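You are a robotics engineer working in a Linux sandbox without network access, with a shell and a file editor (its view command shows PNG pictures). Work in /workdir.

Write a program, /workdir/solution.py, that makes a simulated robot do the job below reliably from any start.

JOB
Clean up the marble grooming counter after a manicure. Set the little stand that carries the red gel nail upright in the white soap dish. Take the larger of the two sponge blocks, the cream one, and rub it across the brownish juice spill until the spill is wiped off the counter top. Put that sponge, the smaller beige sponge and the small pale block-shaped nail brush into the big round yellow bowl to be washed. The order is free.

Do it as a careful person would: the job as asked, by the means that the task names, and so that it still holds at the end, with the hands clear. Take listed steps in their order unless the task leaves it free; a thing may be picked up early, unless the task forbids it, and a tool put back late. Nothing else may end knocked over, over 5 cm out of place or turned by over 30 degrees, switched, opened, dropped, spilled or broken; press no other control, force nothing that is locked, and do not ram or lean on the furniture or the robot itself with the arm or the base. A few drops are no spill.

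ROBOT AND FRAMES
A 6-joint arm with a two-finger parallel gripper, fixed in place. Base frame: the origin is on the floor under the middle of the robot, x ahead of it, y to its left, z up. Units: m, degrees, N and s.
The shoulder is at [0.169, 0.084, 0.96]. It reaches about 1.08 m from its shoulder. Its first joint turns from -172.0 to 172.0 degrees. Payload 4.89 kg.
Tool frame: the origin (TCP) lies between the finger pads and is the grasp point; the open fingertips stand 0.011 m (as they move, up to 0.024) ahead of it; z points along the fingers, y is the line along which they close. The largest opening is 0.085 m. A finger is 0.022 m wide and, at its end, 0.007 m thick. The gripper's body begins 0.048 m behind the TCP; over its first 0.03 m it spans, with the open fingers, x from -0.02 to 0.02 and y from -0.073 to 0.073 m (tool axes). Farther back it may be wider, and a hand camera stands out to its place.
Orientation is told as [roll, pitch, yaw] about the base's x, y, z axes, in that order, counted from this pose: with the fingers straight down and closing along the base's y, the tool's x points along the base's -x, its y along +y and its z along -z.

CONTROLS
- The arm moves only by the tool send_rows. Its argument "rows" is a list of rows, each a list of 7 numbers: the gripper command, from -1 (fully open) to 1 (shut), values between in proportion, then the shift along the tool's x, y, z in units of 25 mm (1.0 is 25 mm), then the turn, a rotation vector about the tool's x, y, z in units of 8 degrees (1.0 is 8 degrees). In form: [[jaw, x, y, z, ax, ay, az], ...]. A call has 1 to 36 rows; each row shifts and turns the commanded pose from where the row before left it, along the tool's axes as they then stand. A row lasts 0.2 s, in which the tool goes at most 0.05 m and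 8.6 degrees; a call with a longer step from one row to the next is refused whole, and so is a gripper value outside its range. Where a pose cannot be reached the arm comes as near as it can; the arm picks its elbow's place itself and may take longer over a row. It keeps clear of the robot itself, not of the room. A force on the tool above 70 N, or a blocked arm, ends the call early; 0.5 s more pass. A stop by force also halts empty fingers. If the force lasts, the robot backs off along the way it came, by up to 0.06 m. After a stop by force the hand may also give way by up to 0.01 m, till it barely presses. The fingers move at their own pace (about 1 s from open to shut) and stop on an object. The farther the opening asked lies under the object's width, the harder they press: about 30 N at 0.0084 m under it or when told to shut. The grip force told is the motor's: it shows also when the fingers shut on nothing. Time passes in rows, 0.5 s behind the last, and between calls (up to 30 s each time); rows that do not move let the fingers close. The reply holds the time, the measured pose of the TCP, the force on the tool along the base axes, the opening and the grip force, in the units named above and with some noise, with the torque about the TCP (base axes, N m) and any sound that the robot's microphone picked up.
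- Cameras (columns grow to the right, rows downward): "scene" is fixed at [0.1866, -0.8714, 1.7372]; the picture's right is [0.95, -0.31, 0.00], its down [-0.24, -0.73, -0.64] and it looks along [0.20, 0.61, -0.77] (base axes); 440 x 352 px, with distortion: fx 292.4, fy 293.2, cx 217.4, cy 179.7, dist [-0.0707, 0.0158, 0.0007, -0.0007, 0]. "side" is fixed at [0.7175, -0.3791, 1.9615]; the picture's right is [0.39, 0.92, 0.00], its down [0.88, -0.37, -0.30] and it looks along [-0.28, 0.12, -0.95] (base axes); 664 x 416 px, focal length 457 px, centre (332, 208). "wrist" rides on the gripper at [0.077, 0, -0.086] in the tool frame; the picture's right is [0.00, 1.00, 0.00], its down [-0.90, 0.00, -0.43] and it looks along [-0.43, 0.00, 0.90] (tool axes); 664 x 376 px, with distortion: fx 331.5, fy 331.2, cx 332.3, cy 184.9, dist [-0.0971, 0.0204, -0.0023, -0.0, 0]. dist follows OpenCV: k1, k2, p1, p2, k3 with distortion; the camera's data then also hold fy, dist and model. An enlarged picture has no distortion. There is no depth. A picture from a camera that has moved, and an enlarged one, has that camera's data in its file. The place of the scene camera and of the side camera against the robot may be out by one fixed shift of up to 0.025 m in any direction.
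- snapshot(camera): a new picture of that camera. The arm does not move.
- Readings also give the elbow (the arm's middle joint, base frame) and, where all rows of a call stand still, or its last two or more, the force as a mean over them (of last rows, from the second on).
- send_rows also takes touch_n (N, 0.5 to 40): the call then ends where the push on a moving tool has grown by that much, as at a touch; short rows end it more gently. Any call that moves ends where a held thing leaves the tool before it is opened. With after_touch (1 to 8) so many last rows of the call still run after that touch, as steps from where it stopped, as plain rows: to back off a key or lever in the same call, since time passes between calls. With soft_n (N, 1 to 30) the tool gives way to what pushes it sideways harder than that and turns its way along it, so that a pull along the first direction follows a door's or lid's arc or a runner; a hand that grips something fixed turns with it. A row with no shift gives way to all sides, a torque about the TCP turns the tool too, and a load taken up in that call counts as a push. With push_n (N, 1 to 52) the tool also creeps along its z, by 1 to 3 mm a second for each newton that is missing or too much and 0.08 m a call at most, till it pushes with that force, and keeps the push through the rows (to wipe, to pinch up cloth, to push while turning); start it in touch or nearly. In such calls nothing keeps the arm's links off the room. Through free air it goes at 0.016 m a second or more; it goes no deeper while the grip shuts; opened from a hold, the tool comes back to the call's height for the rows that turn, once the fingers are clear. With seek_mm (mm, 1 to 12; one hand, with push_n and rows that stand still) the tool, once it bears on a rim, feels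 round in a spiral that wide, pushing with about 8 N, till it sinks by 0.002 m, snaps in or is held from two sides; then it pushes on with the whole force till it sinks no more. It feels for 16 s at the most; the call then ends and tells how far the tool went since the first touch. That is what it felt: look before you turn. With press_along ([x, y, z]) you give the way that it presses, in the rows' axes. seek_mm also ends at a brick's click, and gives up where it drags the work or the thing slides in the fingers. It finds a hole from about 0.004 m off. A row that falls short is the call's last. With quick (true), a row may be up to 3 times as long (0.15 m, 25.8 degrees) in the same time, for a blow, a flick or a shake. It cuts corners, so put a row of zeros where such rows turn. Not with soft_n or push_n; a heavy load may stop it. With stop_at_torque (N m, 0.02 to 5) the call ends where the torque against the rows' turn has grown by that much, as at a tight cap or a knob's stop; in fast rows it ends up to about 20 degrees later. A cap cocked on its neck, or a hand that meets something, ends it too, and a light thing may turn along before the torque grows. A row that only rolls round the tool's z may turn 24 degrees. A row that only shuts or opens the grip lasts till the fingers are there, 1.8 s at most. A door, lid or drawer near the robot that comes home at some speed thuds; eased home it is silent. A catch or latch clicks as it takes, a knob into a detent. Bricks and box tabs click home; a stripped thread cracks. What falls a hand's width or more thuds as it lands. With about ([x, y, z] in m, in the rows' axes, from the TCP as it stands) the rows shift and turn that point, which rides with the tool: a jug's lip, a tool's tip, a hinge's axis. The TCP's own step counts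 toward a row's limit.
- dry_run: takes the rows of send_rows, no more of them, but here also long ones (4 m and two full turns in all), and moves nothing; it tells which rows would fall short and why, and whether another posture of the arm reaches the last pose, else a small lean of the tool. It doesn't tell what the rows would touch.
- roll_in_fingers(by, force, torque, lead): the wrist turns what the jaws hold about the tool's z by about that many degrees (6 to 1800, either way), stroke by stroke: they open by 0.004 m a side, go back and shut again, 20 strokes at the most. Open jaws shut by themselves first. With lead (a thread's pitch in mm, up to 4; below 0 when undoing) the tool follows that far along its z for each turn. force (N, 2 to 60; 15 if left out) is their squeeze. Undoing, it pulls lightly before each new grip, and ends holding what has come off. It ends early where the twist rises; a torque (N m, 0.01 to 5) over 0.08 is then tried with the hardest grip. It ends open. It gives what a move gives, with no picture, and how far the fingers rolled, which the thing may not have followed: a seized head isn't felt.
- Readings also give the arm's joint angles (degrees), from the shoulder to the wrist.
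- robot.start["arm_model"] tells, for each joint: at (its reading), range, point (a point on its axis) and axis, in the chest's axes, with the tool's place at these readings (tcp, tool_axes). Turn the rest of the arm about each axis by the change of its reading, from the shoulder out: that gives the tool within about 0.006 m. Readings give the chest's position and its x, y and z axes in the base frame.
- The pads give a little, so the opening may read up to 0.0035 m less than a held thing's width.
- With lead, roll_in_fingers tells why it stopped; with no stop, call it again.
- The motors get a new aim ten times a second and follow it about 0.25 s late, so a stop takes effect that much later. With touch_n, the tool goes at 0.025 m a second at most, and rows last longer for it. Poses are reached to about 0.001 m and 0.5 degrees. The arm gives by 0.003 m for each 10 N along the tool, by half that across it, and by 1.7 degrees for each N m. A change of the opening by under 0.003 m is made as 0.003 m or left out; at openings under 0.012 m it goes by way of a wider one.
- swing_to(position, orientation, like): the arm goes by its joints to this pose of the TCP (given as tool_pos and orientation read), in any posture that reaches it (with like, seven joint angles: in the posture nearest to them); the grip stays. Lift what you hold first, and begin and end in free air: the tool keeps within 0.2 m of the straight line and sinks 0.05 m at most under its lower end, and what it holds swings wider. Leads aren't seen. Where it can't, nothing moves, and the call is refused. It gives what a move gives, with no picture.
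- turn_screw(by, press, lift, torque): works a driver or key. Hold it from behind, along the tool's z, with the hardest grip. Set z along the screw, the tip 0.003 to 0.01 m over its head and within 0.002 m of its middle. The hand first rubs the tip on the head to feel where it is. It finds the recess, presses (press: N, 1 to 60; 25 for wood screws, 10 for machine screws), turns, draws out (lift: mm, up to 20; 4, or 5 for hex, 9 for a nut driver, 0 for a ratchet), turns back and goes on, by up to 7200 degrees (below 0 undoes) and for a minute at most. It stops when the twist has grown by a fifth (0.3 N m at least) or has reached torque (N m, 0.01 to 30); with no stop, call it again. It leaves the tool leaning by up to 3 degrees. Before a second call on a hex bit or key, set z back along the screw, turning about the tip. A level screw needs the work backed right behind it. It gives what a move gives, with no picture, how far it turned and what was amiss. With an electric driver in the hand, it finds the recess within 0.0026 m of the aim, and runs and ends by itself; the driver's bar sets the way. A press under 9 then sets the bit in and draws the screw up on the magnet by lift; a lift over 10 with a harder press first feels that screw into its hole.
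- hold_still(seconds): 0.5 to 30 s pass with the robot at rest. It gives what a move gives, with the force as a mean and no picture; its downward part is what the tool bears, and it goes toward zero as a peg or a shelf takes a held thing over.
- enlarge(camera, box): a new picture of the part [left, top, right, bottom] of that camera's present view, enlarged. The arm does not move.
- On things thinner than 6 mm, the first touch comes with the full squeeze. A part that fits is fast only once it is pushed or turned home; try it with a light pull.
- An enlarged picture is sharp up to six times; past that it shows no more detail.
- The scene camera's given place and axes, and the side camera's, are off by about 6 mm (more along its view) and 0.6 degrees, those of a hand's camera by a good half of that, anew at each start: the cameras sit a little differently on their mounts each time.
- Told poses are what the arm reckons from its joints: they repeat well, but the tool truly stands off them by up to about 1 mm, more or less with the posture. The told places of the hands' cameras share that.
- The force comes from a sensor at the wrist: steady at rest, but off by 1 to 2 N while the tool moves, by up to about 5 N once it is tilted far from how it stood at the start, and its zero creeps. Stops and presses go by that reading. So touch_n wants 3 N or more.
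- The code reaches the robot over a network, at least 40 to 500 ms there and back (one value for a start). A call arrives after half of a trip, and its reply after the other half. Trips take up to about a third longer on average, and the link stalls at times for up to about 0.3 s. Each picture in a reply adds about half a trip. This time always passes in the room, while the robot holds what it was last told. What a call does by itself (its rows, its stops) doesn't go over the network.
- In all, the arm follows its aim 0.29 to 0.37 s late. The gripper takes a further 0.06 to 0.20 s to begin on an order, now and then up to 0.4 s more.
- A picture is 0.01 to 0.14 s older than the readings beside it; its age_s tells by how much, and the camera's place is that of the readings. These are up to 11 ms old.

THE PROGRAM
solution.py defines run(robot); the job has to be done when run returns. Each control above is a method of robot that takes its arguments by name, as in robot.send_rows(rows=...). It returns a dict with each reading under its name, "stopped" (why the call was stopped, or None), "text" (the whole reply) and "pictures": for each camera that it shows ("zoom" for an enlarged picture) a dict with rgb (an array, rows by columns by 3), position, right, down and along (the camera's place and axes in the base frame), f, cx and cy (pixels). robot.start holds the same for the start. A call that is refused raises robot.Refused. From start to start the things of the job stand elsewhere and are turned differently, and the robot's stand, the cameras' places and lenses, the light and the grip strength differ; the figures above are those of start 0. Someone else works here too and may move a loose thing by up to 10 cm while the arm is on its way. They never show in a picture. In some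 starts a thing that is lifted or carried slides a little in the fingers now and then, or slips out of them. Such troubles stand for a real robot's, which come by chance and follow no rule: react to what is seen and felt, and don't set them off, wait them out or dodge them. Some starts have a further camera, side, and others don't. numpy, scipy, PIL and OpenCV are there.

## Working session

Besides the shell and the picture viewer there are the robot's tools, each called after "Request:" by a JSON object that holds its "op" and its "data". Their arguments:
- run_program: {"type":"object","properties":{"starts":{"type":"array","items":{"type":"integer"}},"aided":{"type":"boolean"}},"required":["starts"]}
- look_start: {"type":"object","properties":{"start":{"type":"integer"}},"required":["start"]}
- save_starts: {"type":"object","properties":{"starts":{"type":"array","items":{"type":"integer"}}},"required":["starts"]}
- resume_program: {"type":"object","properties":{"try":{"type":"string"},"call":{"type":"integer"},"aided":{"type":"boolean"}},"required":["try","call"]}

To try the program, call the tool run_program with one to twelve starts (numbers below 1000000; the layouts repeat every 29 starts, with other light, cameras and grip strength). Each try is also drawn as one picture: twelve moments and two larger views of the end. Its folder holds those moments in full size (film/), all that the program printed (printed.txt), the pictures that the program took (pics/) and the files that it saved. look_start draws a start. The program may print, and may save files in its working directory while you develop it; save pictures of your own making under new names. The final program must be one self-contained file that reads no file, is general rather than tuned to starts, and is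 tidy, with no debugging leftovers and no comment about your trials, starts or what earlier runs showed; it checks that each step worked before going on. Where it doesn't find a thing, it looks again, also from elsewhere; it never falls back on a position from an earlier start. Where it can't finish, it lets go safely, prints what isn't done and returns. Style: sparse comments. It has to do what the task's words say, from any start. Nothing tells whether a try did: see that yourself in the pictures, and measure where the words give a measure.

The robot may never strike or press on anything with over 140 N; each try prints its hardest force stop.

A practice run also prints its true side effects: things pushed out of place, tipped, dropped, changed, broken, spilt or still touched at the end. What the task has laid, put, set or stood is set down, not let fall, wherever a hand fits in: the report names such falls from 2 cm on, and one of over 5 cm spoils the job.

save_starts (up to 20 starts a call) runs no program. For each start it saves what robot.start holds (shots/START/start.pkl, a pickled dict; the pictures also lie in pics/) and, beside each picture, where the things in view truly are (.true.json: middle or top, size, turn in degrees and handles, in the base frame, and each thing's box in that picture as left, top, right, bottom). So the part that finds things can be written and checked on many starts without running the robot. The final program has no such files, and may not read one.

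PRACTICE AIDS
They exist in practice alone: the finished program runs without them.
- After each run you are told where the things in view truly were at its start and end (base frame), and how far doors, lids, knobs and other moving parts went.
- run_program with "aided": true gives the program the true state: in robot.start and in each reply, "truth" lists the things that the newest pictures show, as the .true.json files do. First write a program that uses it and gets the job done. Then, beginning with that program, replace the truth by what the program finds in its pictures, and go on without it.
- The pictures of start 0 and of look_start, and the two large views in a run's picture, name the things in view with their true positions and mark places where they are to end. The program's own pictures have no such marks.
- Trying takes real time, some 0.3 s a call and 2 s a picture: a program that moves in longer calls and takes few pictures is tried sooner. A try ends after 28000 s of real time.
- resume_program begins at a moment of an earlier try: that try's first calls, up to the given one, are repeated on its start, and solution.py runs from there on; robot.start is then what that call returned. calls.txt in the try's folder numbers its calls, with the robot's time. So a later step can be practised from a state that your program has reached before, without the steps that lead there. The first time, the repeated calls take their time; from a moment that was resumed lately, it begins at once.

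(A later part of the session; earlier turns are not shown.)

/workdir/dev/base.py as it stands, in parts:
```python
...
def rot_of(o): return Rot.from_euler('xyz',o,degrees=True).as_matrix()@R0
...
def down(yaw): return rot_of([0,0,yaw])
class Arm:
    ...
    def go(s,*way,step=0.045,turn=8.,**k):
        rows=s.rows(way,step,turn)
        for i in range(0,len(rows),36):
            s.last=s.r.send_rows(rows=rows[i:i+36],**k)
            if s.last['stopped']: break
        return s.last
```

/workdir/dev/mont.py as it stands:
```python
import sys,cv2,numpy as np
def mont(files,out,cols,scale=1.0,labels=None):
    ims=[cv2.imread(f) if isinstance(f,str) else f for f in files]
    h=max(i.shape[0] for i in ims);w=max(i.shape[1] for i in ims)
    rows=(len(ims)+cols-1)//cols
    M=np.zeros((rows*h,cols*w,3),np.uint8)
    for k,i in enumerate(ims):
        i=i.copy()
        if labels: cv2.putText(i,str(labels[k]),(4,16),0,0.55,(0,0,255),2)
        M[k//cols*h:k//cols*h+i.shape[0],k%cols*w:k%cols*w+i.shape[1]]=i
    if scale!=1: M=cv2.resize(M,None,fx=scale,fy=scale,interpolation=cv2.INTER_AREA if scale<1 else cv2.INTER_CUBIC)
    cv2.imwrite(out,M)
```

View /workdir/dev/m1.png

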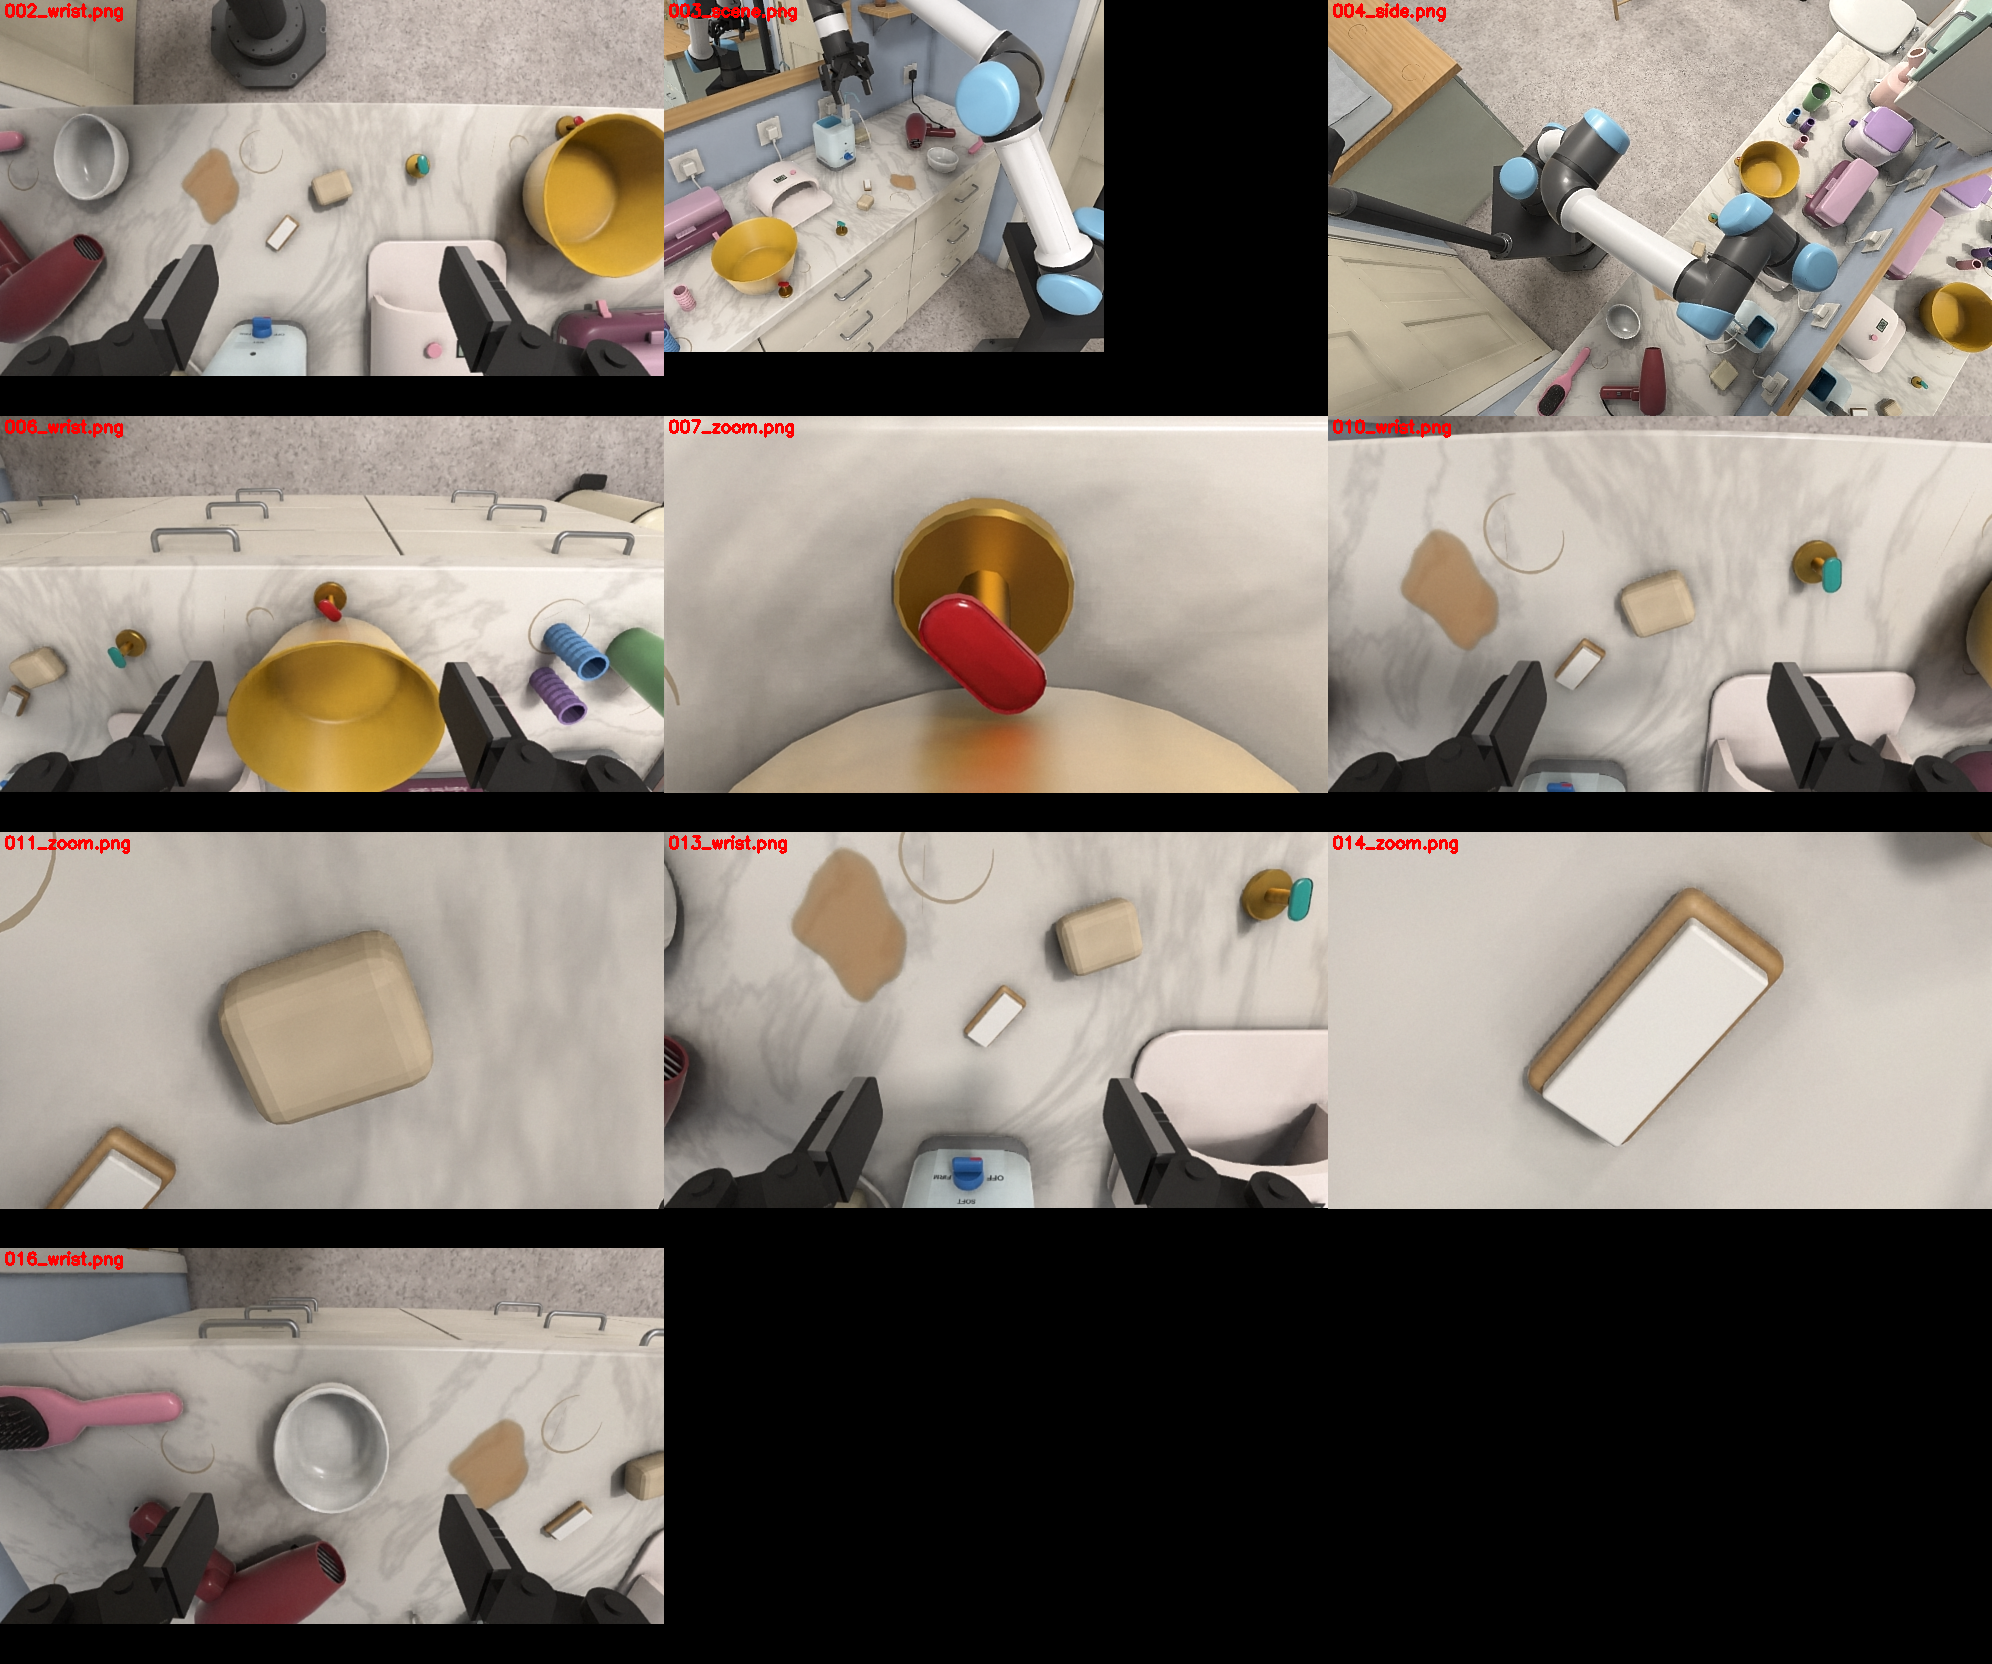

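```bash
cd /workdir && cat dev/base.py > solution.py; cat >> solution.py <<'E'
def proj(pic,P):
    d=np.array(P)-pic['position']; z=d@pic['along']
    x,y=d@pic['right']/z,d@pic['down']/z
    k=pic.get('dist',[0,0]); r2=x*x+y*y; s=1+k[0]*r2+k[1]*r2*r2
    return pic['cx']+pic['f']*x*s,pic['cy']+pic['f']*y*s,z
def run(robot):
    a=Arm(robot)
    T={}
    for t in robot.start['truth']: T.setdefault(t['name'],t)
    shots=[]
    def snap(tag,cam='wrist'):
        r=robot.snapshot(camera=cam); shots.append((tag,r['pictures'][cam],a.last)); return r['pictures'][cam]
    def zoom(tag,cam,box):
        r=robot.enlarge(camera=cam,box=[int(b) for b in box]); shots.append((tag,r['pictures']['zoom'],a.last))
    def look(tag,target,dist,yaw,tilt=0):
        R=down(yaw)@Rot.from_euler('y',tilt,degrees=True).as_matrix()
        along=R@np.array([-0.43,0,0.9]); cam=np.array(target)-along*dist
        p=cam-R@np.array([0.077,0,-0.086])
        r=a.go((p,R)); print(tag,p,r['stopped'],r['tool_pos'],r['orientation'],r['joint angles'])
        return snap(tag)
    sc=robot.start['pictures']['scene']
    c=sc['position']; al=sc['along']; print(c,al)
    P=c+np.array([al[0],al[1],0])/np.hypot(al[0],al[1])*0.75; P[2]=c[2]-0.13
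    az=np.degrees(np.arctan2(al[1],al[0]))
    for yaw in (az,az+90):
        for jaw in (-1,0,1):
            a.jaw=jaw
            a.go((P,down(yaw))); a.last=robot.send_rows(rows=[[jaw,0,0,0,0,0,0]]*6)
            print(jaw,a.last['gripper_width'],a.last['tool_pos'],a.last['orientation'])
            u,v,z=proj(sc,P+[0,0,0.09]); h=0.14/z*sc['f']
            zoom(f'g{yaw:.0f}_{jaw}','scene',[max(0,u-h),max(0,v-h),u+h,v+h])
    a.jaw=-1
    ms=np.array(T['makeup sponge']['centre'])
    U=np.array([1,1,0])/2**.5; V=np.array([-1,1,0])/2**.5
    teal=ms+0.12*U+0.03*V
    a.go((teal+[0,0,0.3],down(-45)))
    look('low',teal,0.25,-45,-55)
    zoom('lowz','wrist',[272,150,392,220])
    look('lowb',ms+0.351*U+[0,0,0.03],0.36,-45,-55)
    a.go((teal+[0,0,0.3],down(-45)))
    look('lowf',ms-0.15*U-0.25*V+[0,0,0.1],0.45,-45,-45)
    look('lowd',np.array(T['soap dish']['top'])+[0,0,0.02],0.25,-70,-25)
    a.go((teal+[0,0,0.35],down(-45)))
    look('fs',T['face sponge']['centre'],0.42,-45,0)
    look('fs2',T['face sponge']['centre'],0.42,0,0)
    zoom('fsz','wrist',[232,130,432,240])
    look('lamp',ms+0.15*U-0.18*V,0.5,-45,10)
    pickle.dump(shots,open('shots.pkl','wb'))
E
```

```text
(no output)
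```

Request:
{"op": "run_program", "data": {"starts": [6], "aided": true}}

```text
start 6: the program ran to its end; ended at 50 s after 37 calls; force stops 0; side effects: none; picture: runs/004_start6/film.png
truly, at the start (base frame, m): gel nail stand middle [0.701, -0.002, 0.856], turned 70.0 degrees; soap dish top [0.127, -0.523, 0.845], turned -45.0 degrees; face sponge middle [0.425, -0.707, 0.855]; spinbowl top [0.643, -0.078, 0.844], turned -45.0 degrees; makeup sponge middle [0.389, -0.318, 0.854]; nail brush middle [0.473, -0.445, 0.846], turned 40.0 degrees; flosser wand middle [0.435, -0.534, 1.056], turned -135.0 degrees; nail lamp button middle [0.608, -0.367, 0.932], slid to -0.0 (shut 0.0, open 0.003)
truly, at the end (base frame, m): gel nail stand middle [0.701, -0.002, 0.856], turned 70.0 degrees; soap dish top [0.127, -0.523, 0.845], turned -45.0 degrees; face sponge middle [0.425, -0.707, 0.855]; spinbowl top [0.643, -0.078, 0.844], turned -45.0 degrees; makeup sponge middle [0.389, -0.318, 0.854]; nail brush middle [0.473, -0.445, 0.846], turned 40.0 degrees; nail lamp button middle [0.608, -0.367, 0.932], slid to -0.0 (shut 0.0, open 0.003); flosser wand middle [0.435, -0.534, 1.056], turned -135.0 degrees; nail lamp middle [0.622, -0.339, 0.884], turned -135.0 degrees; nail lamp plug middle [0.713, -0.543, 0.97], turned -135.0 degrees; gel nail stand middle [0.453, -0.212, 0.856], turned -123.0 degrees; water flosser middle [0.502, -0.558, 0.929], turned -135.0 degrees; flosser dial middle [0.453, -0.509, 0.89], turned to 0.0 degrees (shut 0.0, open 180.0); drip bowl middle [0.643, -0.078, 0.884], turned -45.0 degrees; roller heater plug middle [0.911, -0.345, 0.97], turned -135.0 degrees; nail lamp cord middle [0.694, -0.505,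 0.868]
truly, parts that move: nail lamp button slides from 0 (shut) to 3 (open) mm: -0 at the start, -0 to -0 on the way, -0 at the end; flosser dial turns from 0 (shut) to 180 (open) degrees: 0 at the start, 0 to 0 on the way, 0 at the end; roller heater switch turns from 0 (shut) to 50 (open) degrees: -0 at the start, -0 to -0 on the way, -0 at the end; curlers drawer slides from 0 (shut) to 343 (open) mm: 0 at the start, 0 to 0 on the way, 0 at the end; hair dryer switch turns from 0 (shut) to 50 (open) degrees: -0 at the start, -0 to -0 on the way, -0 at the end; demister switch turns from 0 (shut) to 50 (open) degrees: -0 at the start, -0 to -0 on the way, -0 at the end
[0.5694 0.6043 1.334 ] [-0.1823 -0.9165 -0.3561]
-1 0.0851 [0.4227, -0.132, 1.2038] [-0.1, -0.1, -101.2]
0 0.0429 [0.4236, -0.1311, 1.2038] [-0.1, -0.1, -101.2]
1 0.0 [0.4233, -0.1309, 1.2039] [0.3, 0.0, -101.2]
-1 0.0851 [0.4235, -0.131, 1.2039] [0.4, 0.0, -11.3]
0 0.0422 [0.4222, -0.1317, 1.2042] [-0.1, -0.1, -11.3]
1 0.0 [0.4231, -0.1311, 1.2041] [-0.1, -0.1, -11.3]
low [ 0.35975674 -0.11905111  0.90874299] None [0.3821, -0.1419, 0.9704] [-0.3, -41.3, -44.9] [-46.9, -32.1, 0.0, 158.7, 167.9, 89.0, -1.5]
lowb [0.46778412 0.09960484 0.95678116] None [0.3849, -0.1333, 0.9692] [0.0, -41.6, -45.1] [-44.4, -31.2, 0.0, 158.9, 169.2, 90.5, 0.6]
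lowf [ 0.24196068 -0.38309271  1.09718912] None [0.2426, -0.3836, 1.0972] [0.0, -44.6, -44.8] [-106.5, -34.0, 0.0, 136.6, 127.6, 51.8, -52.9]
lowd [ 0.09745414 -0.44182341  0.97808693] None [0.17, -0.4124, 1.0367] [1.6, -34.9, -58.5] [-110.4, -26.5, 0.0, 137.8, 133.2, 62.1, -46.9]
fs [ 0.35174374 -0.63374374  1.147     ] None [0.3523, -0.6349, 1.1439] [0.6, -0.1, -44.9] [-76.5, 27.7, 0.0, 54.9, 82.4, 89.4, -31.7]
fs2 [ 0.3214 -0.707   1.147 ] None [0.3211, -0.7065, 1.1471] [-0.6, 0.1, 0.1] [-79.9, 37.3, 0.0, 39.5, 77.3, 90.2, -80.0]
lamp [ 0.57094173 -0.2878097   1.23643347] None [0.5727, -0.2904, 1.2402] [0.2, 10.5, -44.9] [-42.9, 21.0, 0.0, 48.1, 58.6, 89.4, 1.9]
```

```bash
cd /workdir && python3 -c "
import sys;sys.path.insert(0,'dev')
from mont import *
import pickle
S=pickle.load(open('runs/004_start6/shots.pkl','rb'))
print([(t,p['rgb'].shape) for t,p,_ in S])
mont([p['rgb'][...,::-1] for t,p,_ in S[:6]],'dev/m1.png',3,labels=[t for t,p,_ in S[:6]],scale=1.5)
mont([p['rgb'][...,::-1] for t,p,_ in S[6:]],'dev/m2.png',3,labels=[t for t,p,_ in S[6:]])
"; grep -o '"name": "[a-z ]*", "centre[^}]*' runs/004_start6/pics/* | head
```

```text
[('g-101_-1', (351, 440, 3)), ('g-101_0', (351, 440, 3)), ('g-101_1', (351, 440, 3)), ('g-11_-1', (351, 440, 3)), ('g-11_0', (351, 440, 3)), ('g-11_1', (351, 440, 3)), ('low', (376, 664, 3)), ('lowz', (377, 664, 3)), ('lowb', (376, 664, 3)), ('lowf', (376, 664, 3)), ('lowd', (376, 664, 3)), ('fs', (376, 664, 3)), ('fs2', (376, 664, 3)), ('fsz', (377, 664, 3)), ('lamp', (376, 664, 3))]
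```

View /workdir/dev/m1.png

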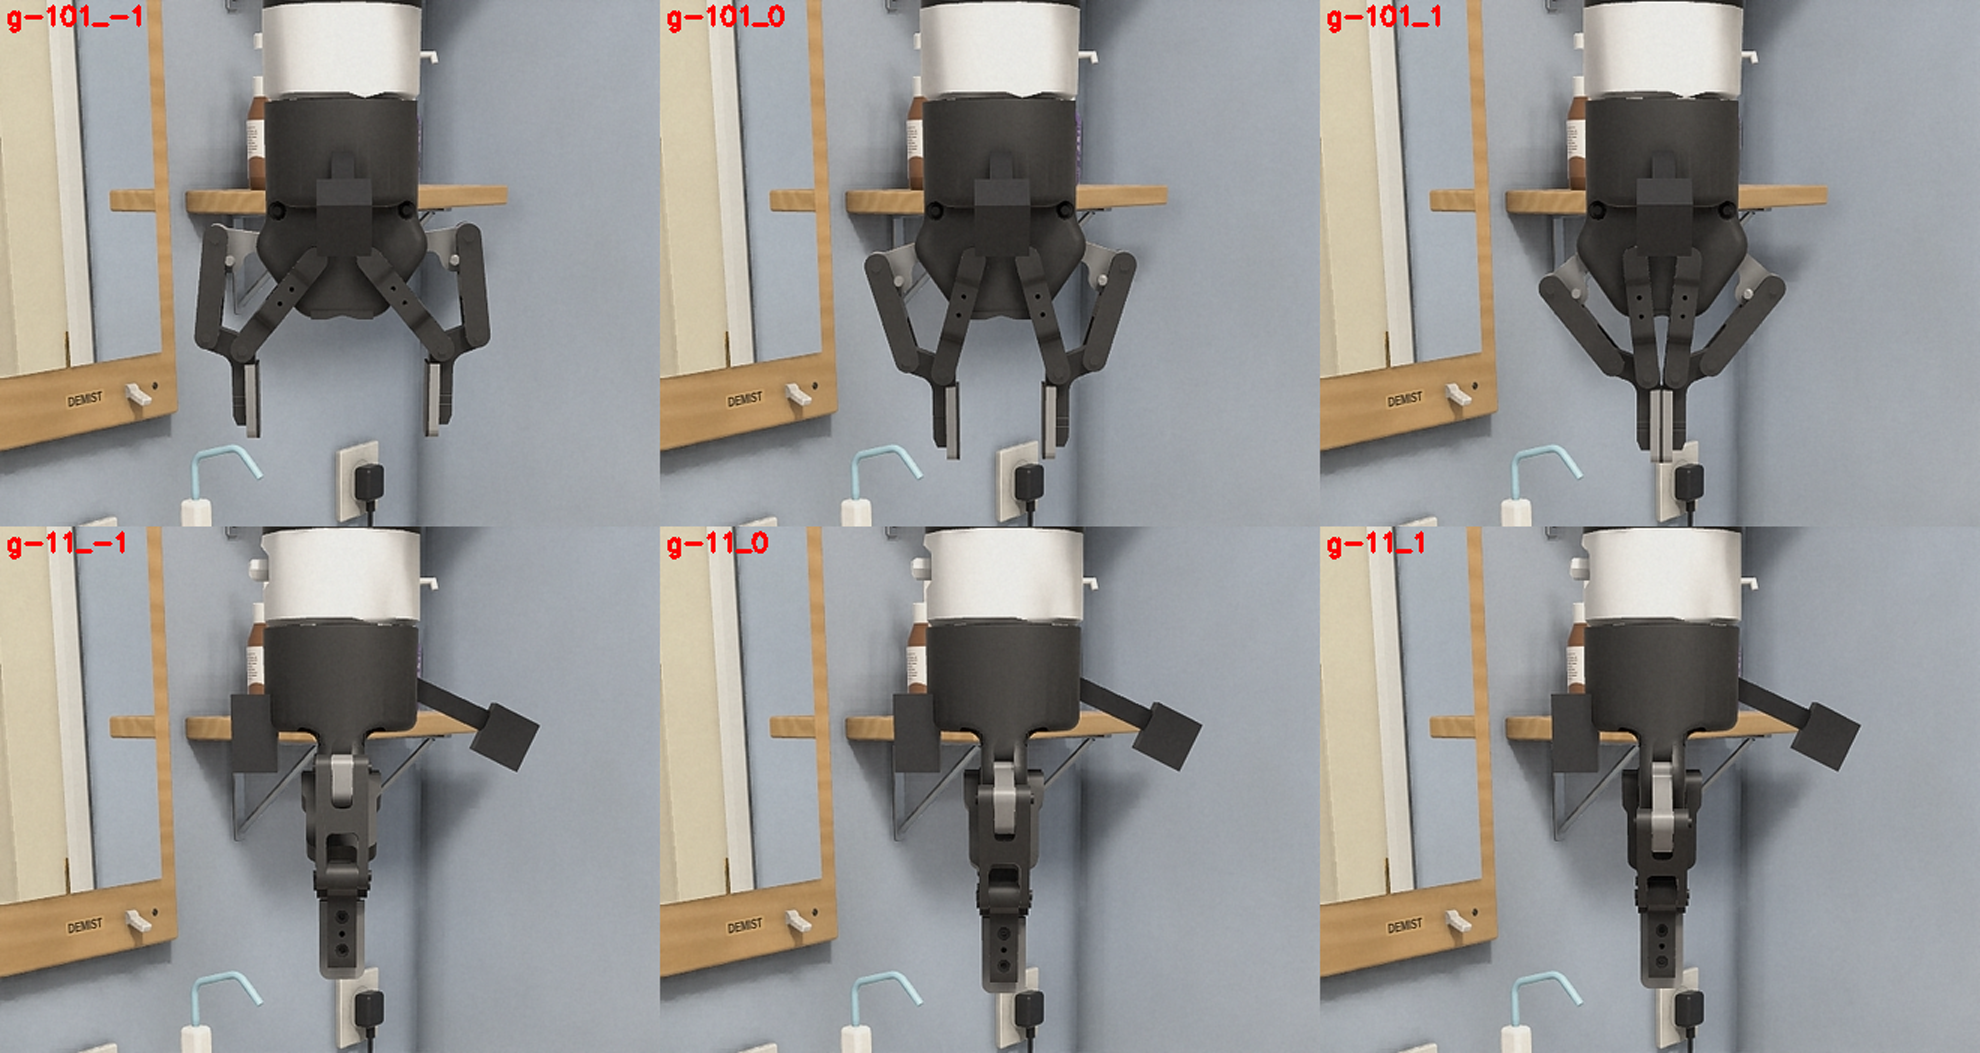

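View /workdir/dev/m2.png

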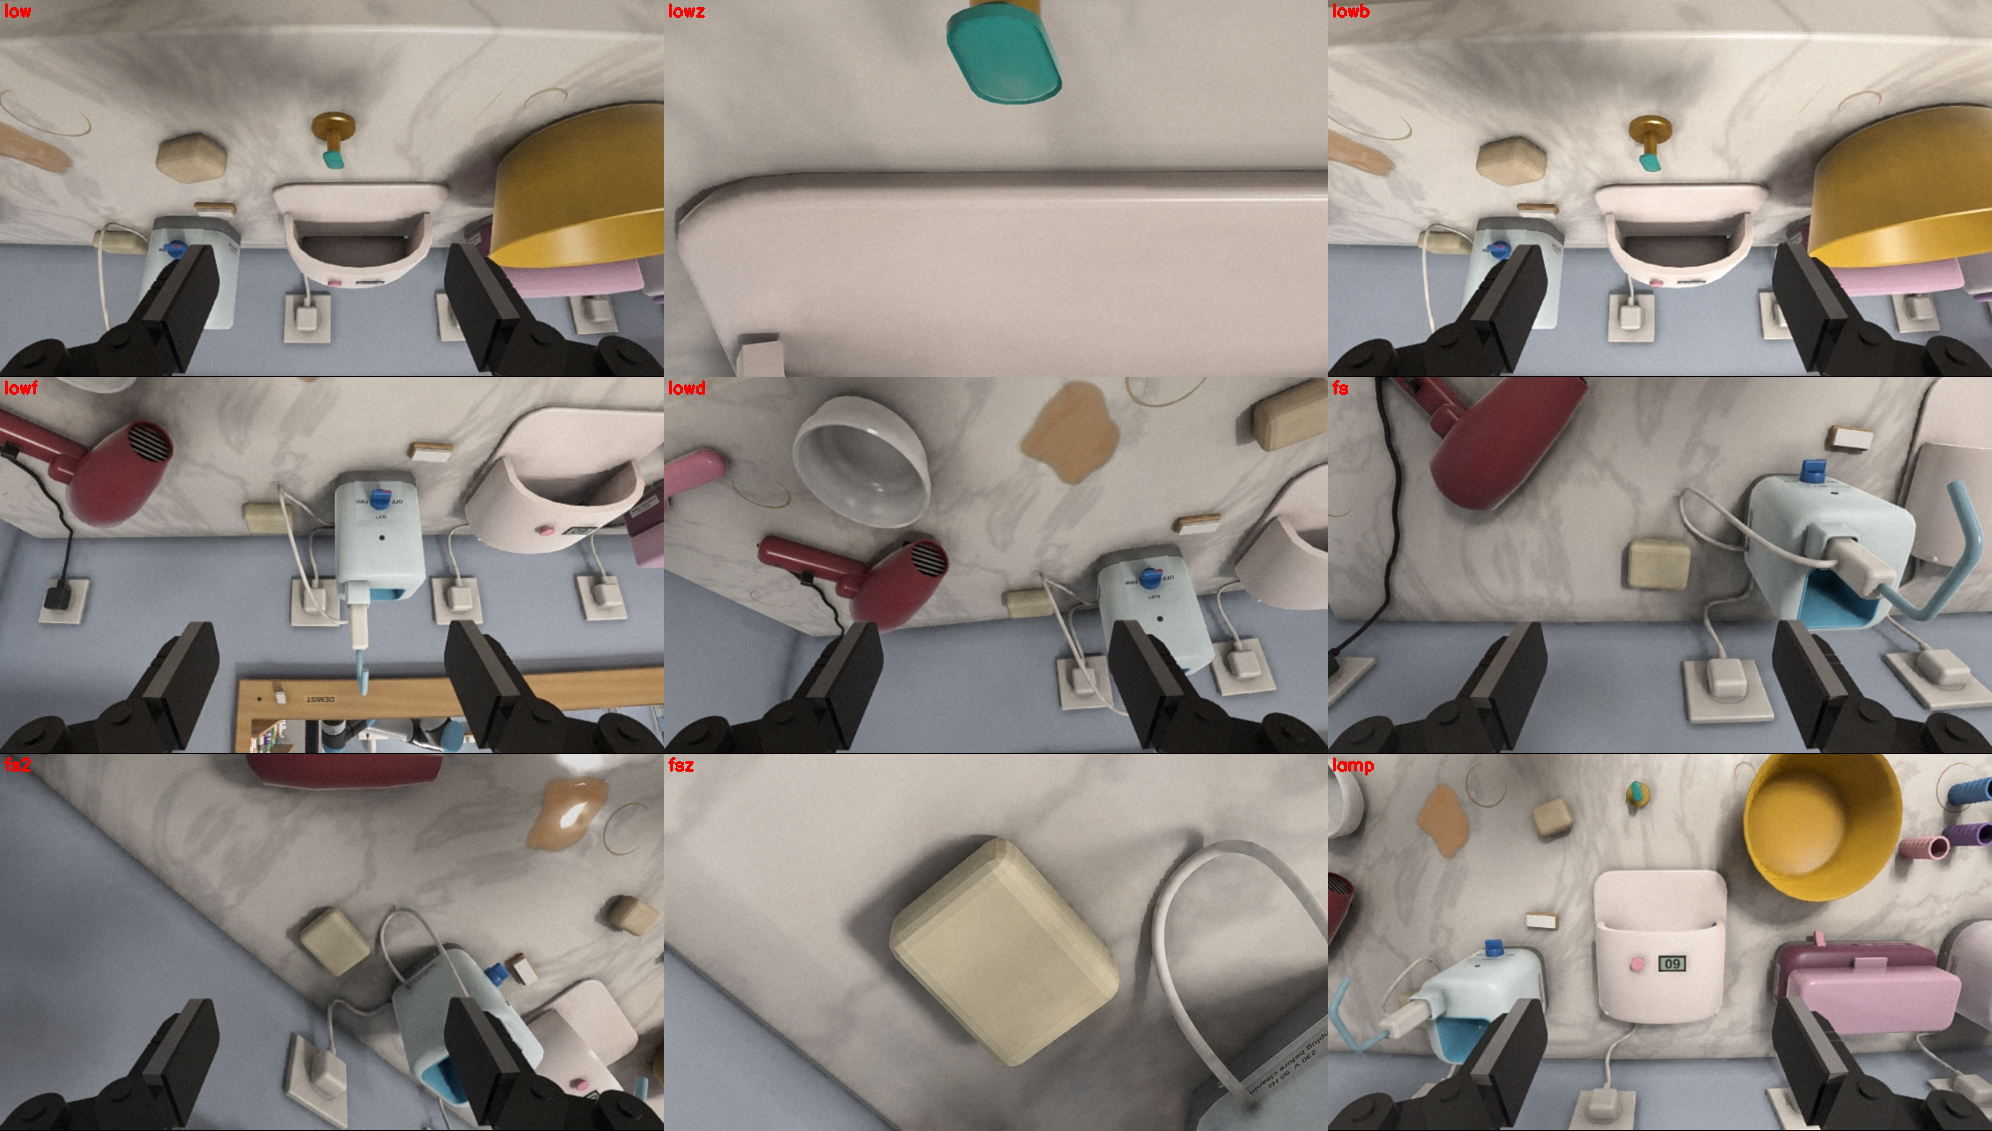

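```bash
cd /workdir && cat > dev/cam.py <<'E'
import numpy as np, cv2
def proj(pic,P):
    d=np.asarray(P,float)-pic['position']; z=d@pic['along']
    x,y=d@pic['right']/z,d@pic['down']/z
    k=pic.get('dist',[0,0,0,0]); r2=x*x+y*y; s=1+k[0]*r2+k[1]*r2*r2
    xd=x*s+2*k[2]*x*y+k[3]*(r2+2*x*x); yd=y*s+k[2]*(r2+2*y*y)+2*k[3]*x*y
    return np.stack([pic['cx']+pic['f']*xd,pic['cy']+pic.get('fy',pic['f'])*yd],-1)
def ray(pic,uv):
    uv=np.asarray(uv,float).reshape(-1,1,2)
    K=np.array([[pic['f'],0,pic['cx']],[0,pic.get('fy',pic['f']),pic['cy']],[0,0,1]])
    n=cv2.undistortPoints(uv,K,np.array(pic.get('dist',[0.]*5),float)).reshape(-1,2)
    return n[:,:1]*pic['right']+n[:,1:]*pic['down']+pic['along']
def onz(pic,uv,z):
    d=ray(pic,uv); return pic['position']+d*((z-pic['position'][2])/d[:,2:])
def tri(obs):
    A=np.zeros((3,3));b=np.zeros(3)
    for pic,uv in obs:
        d=ray(pic,uv)[0]; d/=np.linalg.norm(d); M=np.eye(3)-np.outer(d,d); A+=M;b+=M@pic['position']
    return np.linalg.solve(A,b)
E
python3 -c "
import sys;sys.path.insert(0,'dev')
from mont import *; from cam import *; from base import *
S=pickle.load(open('runs/004_start6/shots.pkl','rb'))
out=[]
for t,p,r in [S[0],S[1],S[3]]:
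    im=cv2.resize(p['rgb'][...,::-1],None,fx=2.5,fy=2.5,interpolation=cv2.INTER_CUBIC)
    R=rot_of(r['orientation']);P=np.array(r['tool_pos'])
    ax=1 if '101' in t else 0
    for a in np.arange(-0.1,0.101,0.02):
        e=np.zeros((2,3)); e[:,ax]=a; e[:,2]=[-0.18,0.04]
        q=(proj(p,P+e@R.T)*2.5).astype(int); cv2.line(im,tuple(q[0]),tuple(q[1]),(0,255,0),1); cv2.putText(im,'%d'%round(a*1000),tuple(q[1]-[10,0]),0,0.5,(0,0,255),1)
    for a in np.arange(-0.18,0.041,0.02):
        e=np.zeros((2,3)); e[:,2]=a; e[:,ax]=[-0.1,0.1]
        q=(proj(p,P+e@R.T)*2.5).astype(int); cv2.line(im,tuple(q[0]),tuple(q[1]),(0,255,0),1); cv2.putText(im,'%d'%round(a*1000),tuple(q[q[:,0].argmin()]),0,0.5,(0,0,255),1)
    out.append(im[:,220:950])
mont(out,'dev/m1.png',3,scale=0.9)
"
```

```text
(no output)
```

View /workdir/dev/m1.png

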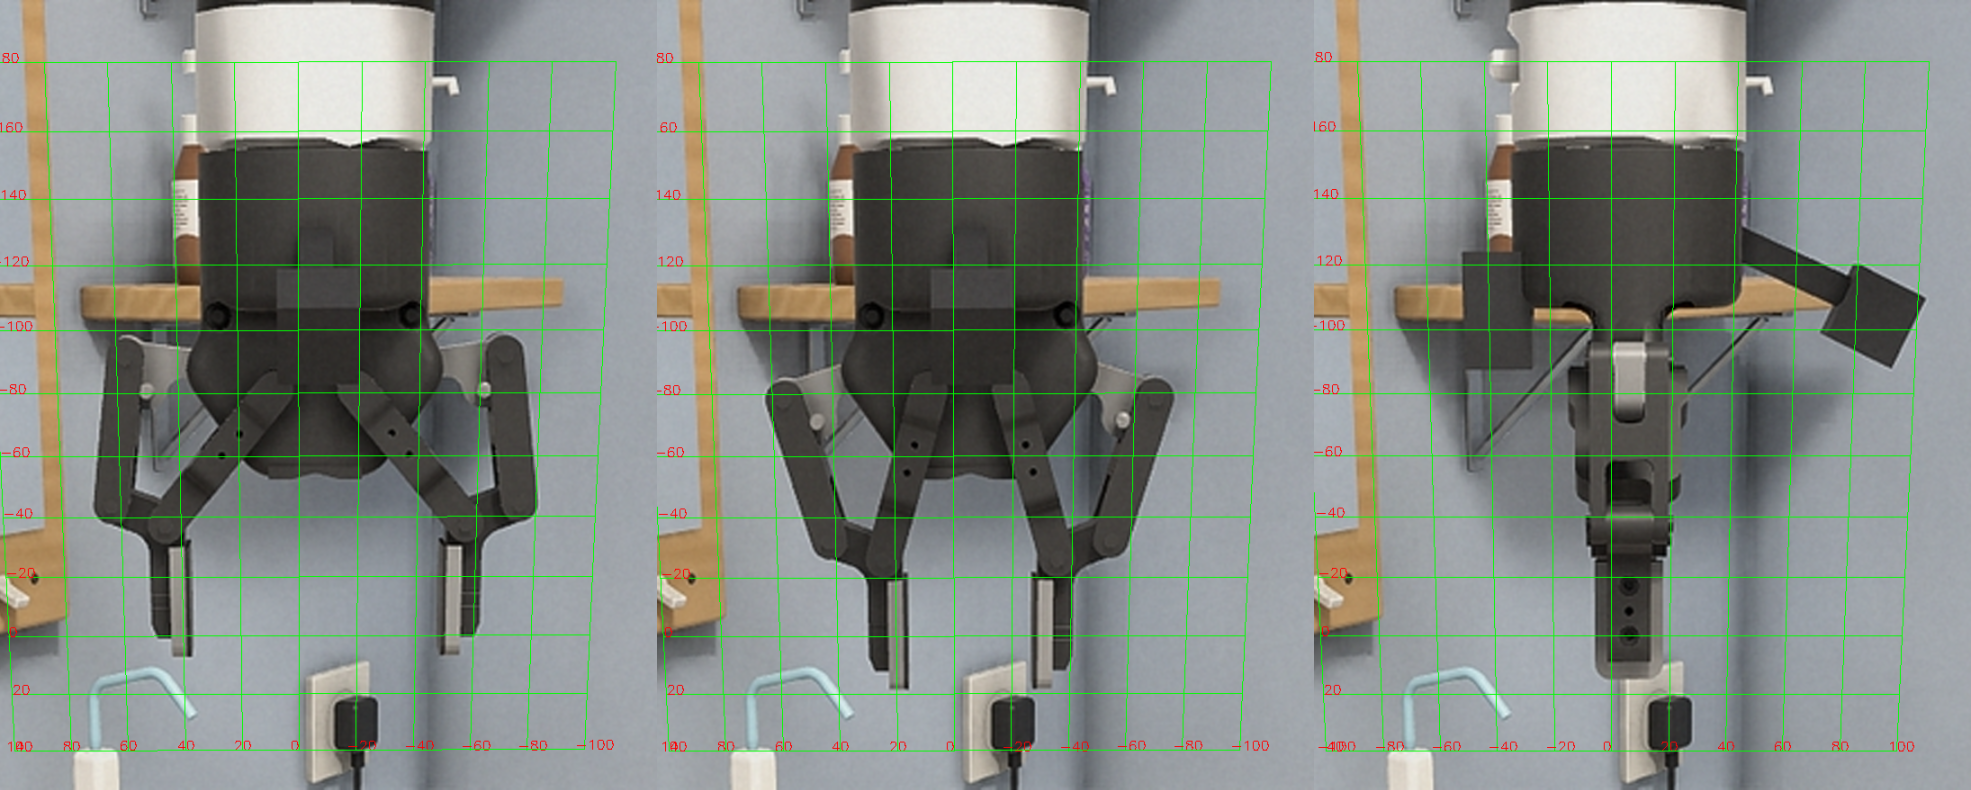

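```bash
cd /workdir && cat dev/base.py > solution.py; cat >> solution.py <<'E'
def run(robot):
    a=Arm(robot)
    T={}
    for t in robot.start['truth']: T.setdefault(t['name'],t)
    shots=[]; things=[]
    def snap(tag,cam='wrist'):
        r=robot.snapshot(camera=cam); shots.append((tag,r['pictures'][cam],{k:v for k,v in a.last.items() if k!='pictures'})); things.extend(r['truth'])
    U=np.array([1,1,0])/2**.5; V=np.array([-1,1,0])/2**.5
    def go(p,R):
        rows=a.rows([(p,R)])+[[-1,0,0,0,0,0,0]]
        for i in range(0,len(rows),36): a.last=robot.send_rows(rows=rows[i:i+36])
        if np.linalg.norm(a.p-p)>0.004: print('short',p,a.p,a.last['stopped'])
    p0=a.p; az=np.degrees(np.arctan2(p0[1],p0[0])); p0[2]=1.28
    for d in (-65,0,65):
        go(p0,down(az+d)); snap('pan')
    ms=np.array(T['makeup sponge']['centre']); edge=ms@V+0.125
    def station(u,v,h,head,tilt):
        R=down(head+45)@Rot.from_euler('y',tilt,degrees=True).as_matrix()
        cam=u*U+(edge+v)*V+[0,0,0.84+h]
        go(cam-R@np.array([0.077,0,-0.086]),R); snap('survey')
    station(-0.2,-0.02,0.45,-90,0)
    station(-0.1,-0.22,0.47,-130,10)
    station(0.1,-0.2,0.45,-90,22)
    station(0.3,-0.28,0.45,-20,15)
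    station(0.45,-0.33,0.42,60,0)
    station(0.62,-0.05,0.36,-110,10)
    station(0.35,0.05,0.42,-90,0)
    def look(tag,target,dist,yaw,size):
        R=down(yaw)
        along=R@np.array([-0.43,0,0.9]); cam=np.array(target)-along*dist
        go(cam-R@np.array([0.077,0,-0.086]),R); snap(tag)
        w=size/dist*332
        r=robot.enlarge(camera='wrist',box=[int(332-w),int(185-w*.566),int(332+w),int(185+w*.566)]); shots.append((tag+'z',r['pictures']['zoom'],None))
    st=np.array(T['gel nail stand']['centre']); b=np.array(T['spinbowl']['top'])
    look('ms',ms,0.3,-45,0.1)
    go(a.p*[1,1,0]+[0,0,1.15],a.R)
    look('brush',T['nail brush']['centre'],0.33,-45,0.1)
    go(ms*[1,1,0]+[0,0,1.1],a.R)
    look('dish',T['soap dish'].get('top') or T['soap dish']['centre'],0.33,-45,0.14)
    look('fs',T['face sponge']['centre'],0.42,-20,0.12)
    pickle.dump(dict(shots=shots,things=things,start=robot.start),open('shots.pkl','wb'))
E
```

```text
(no output)
```

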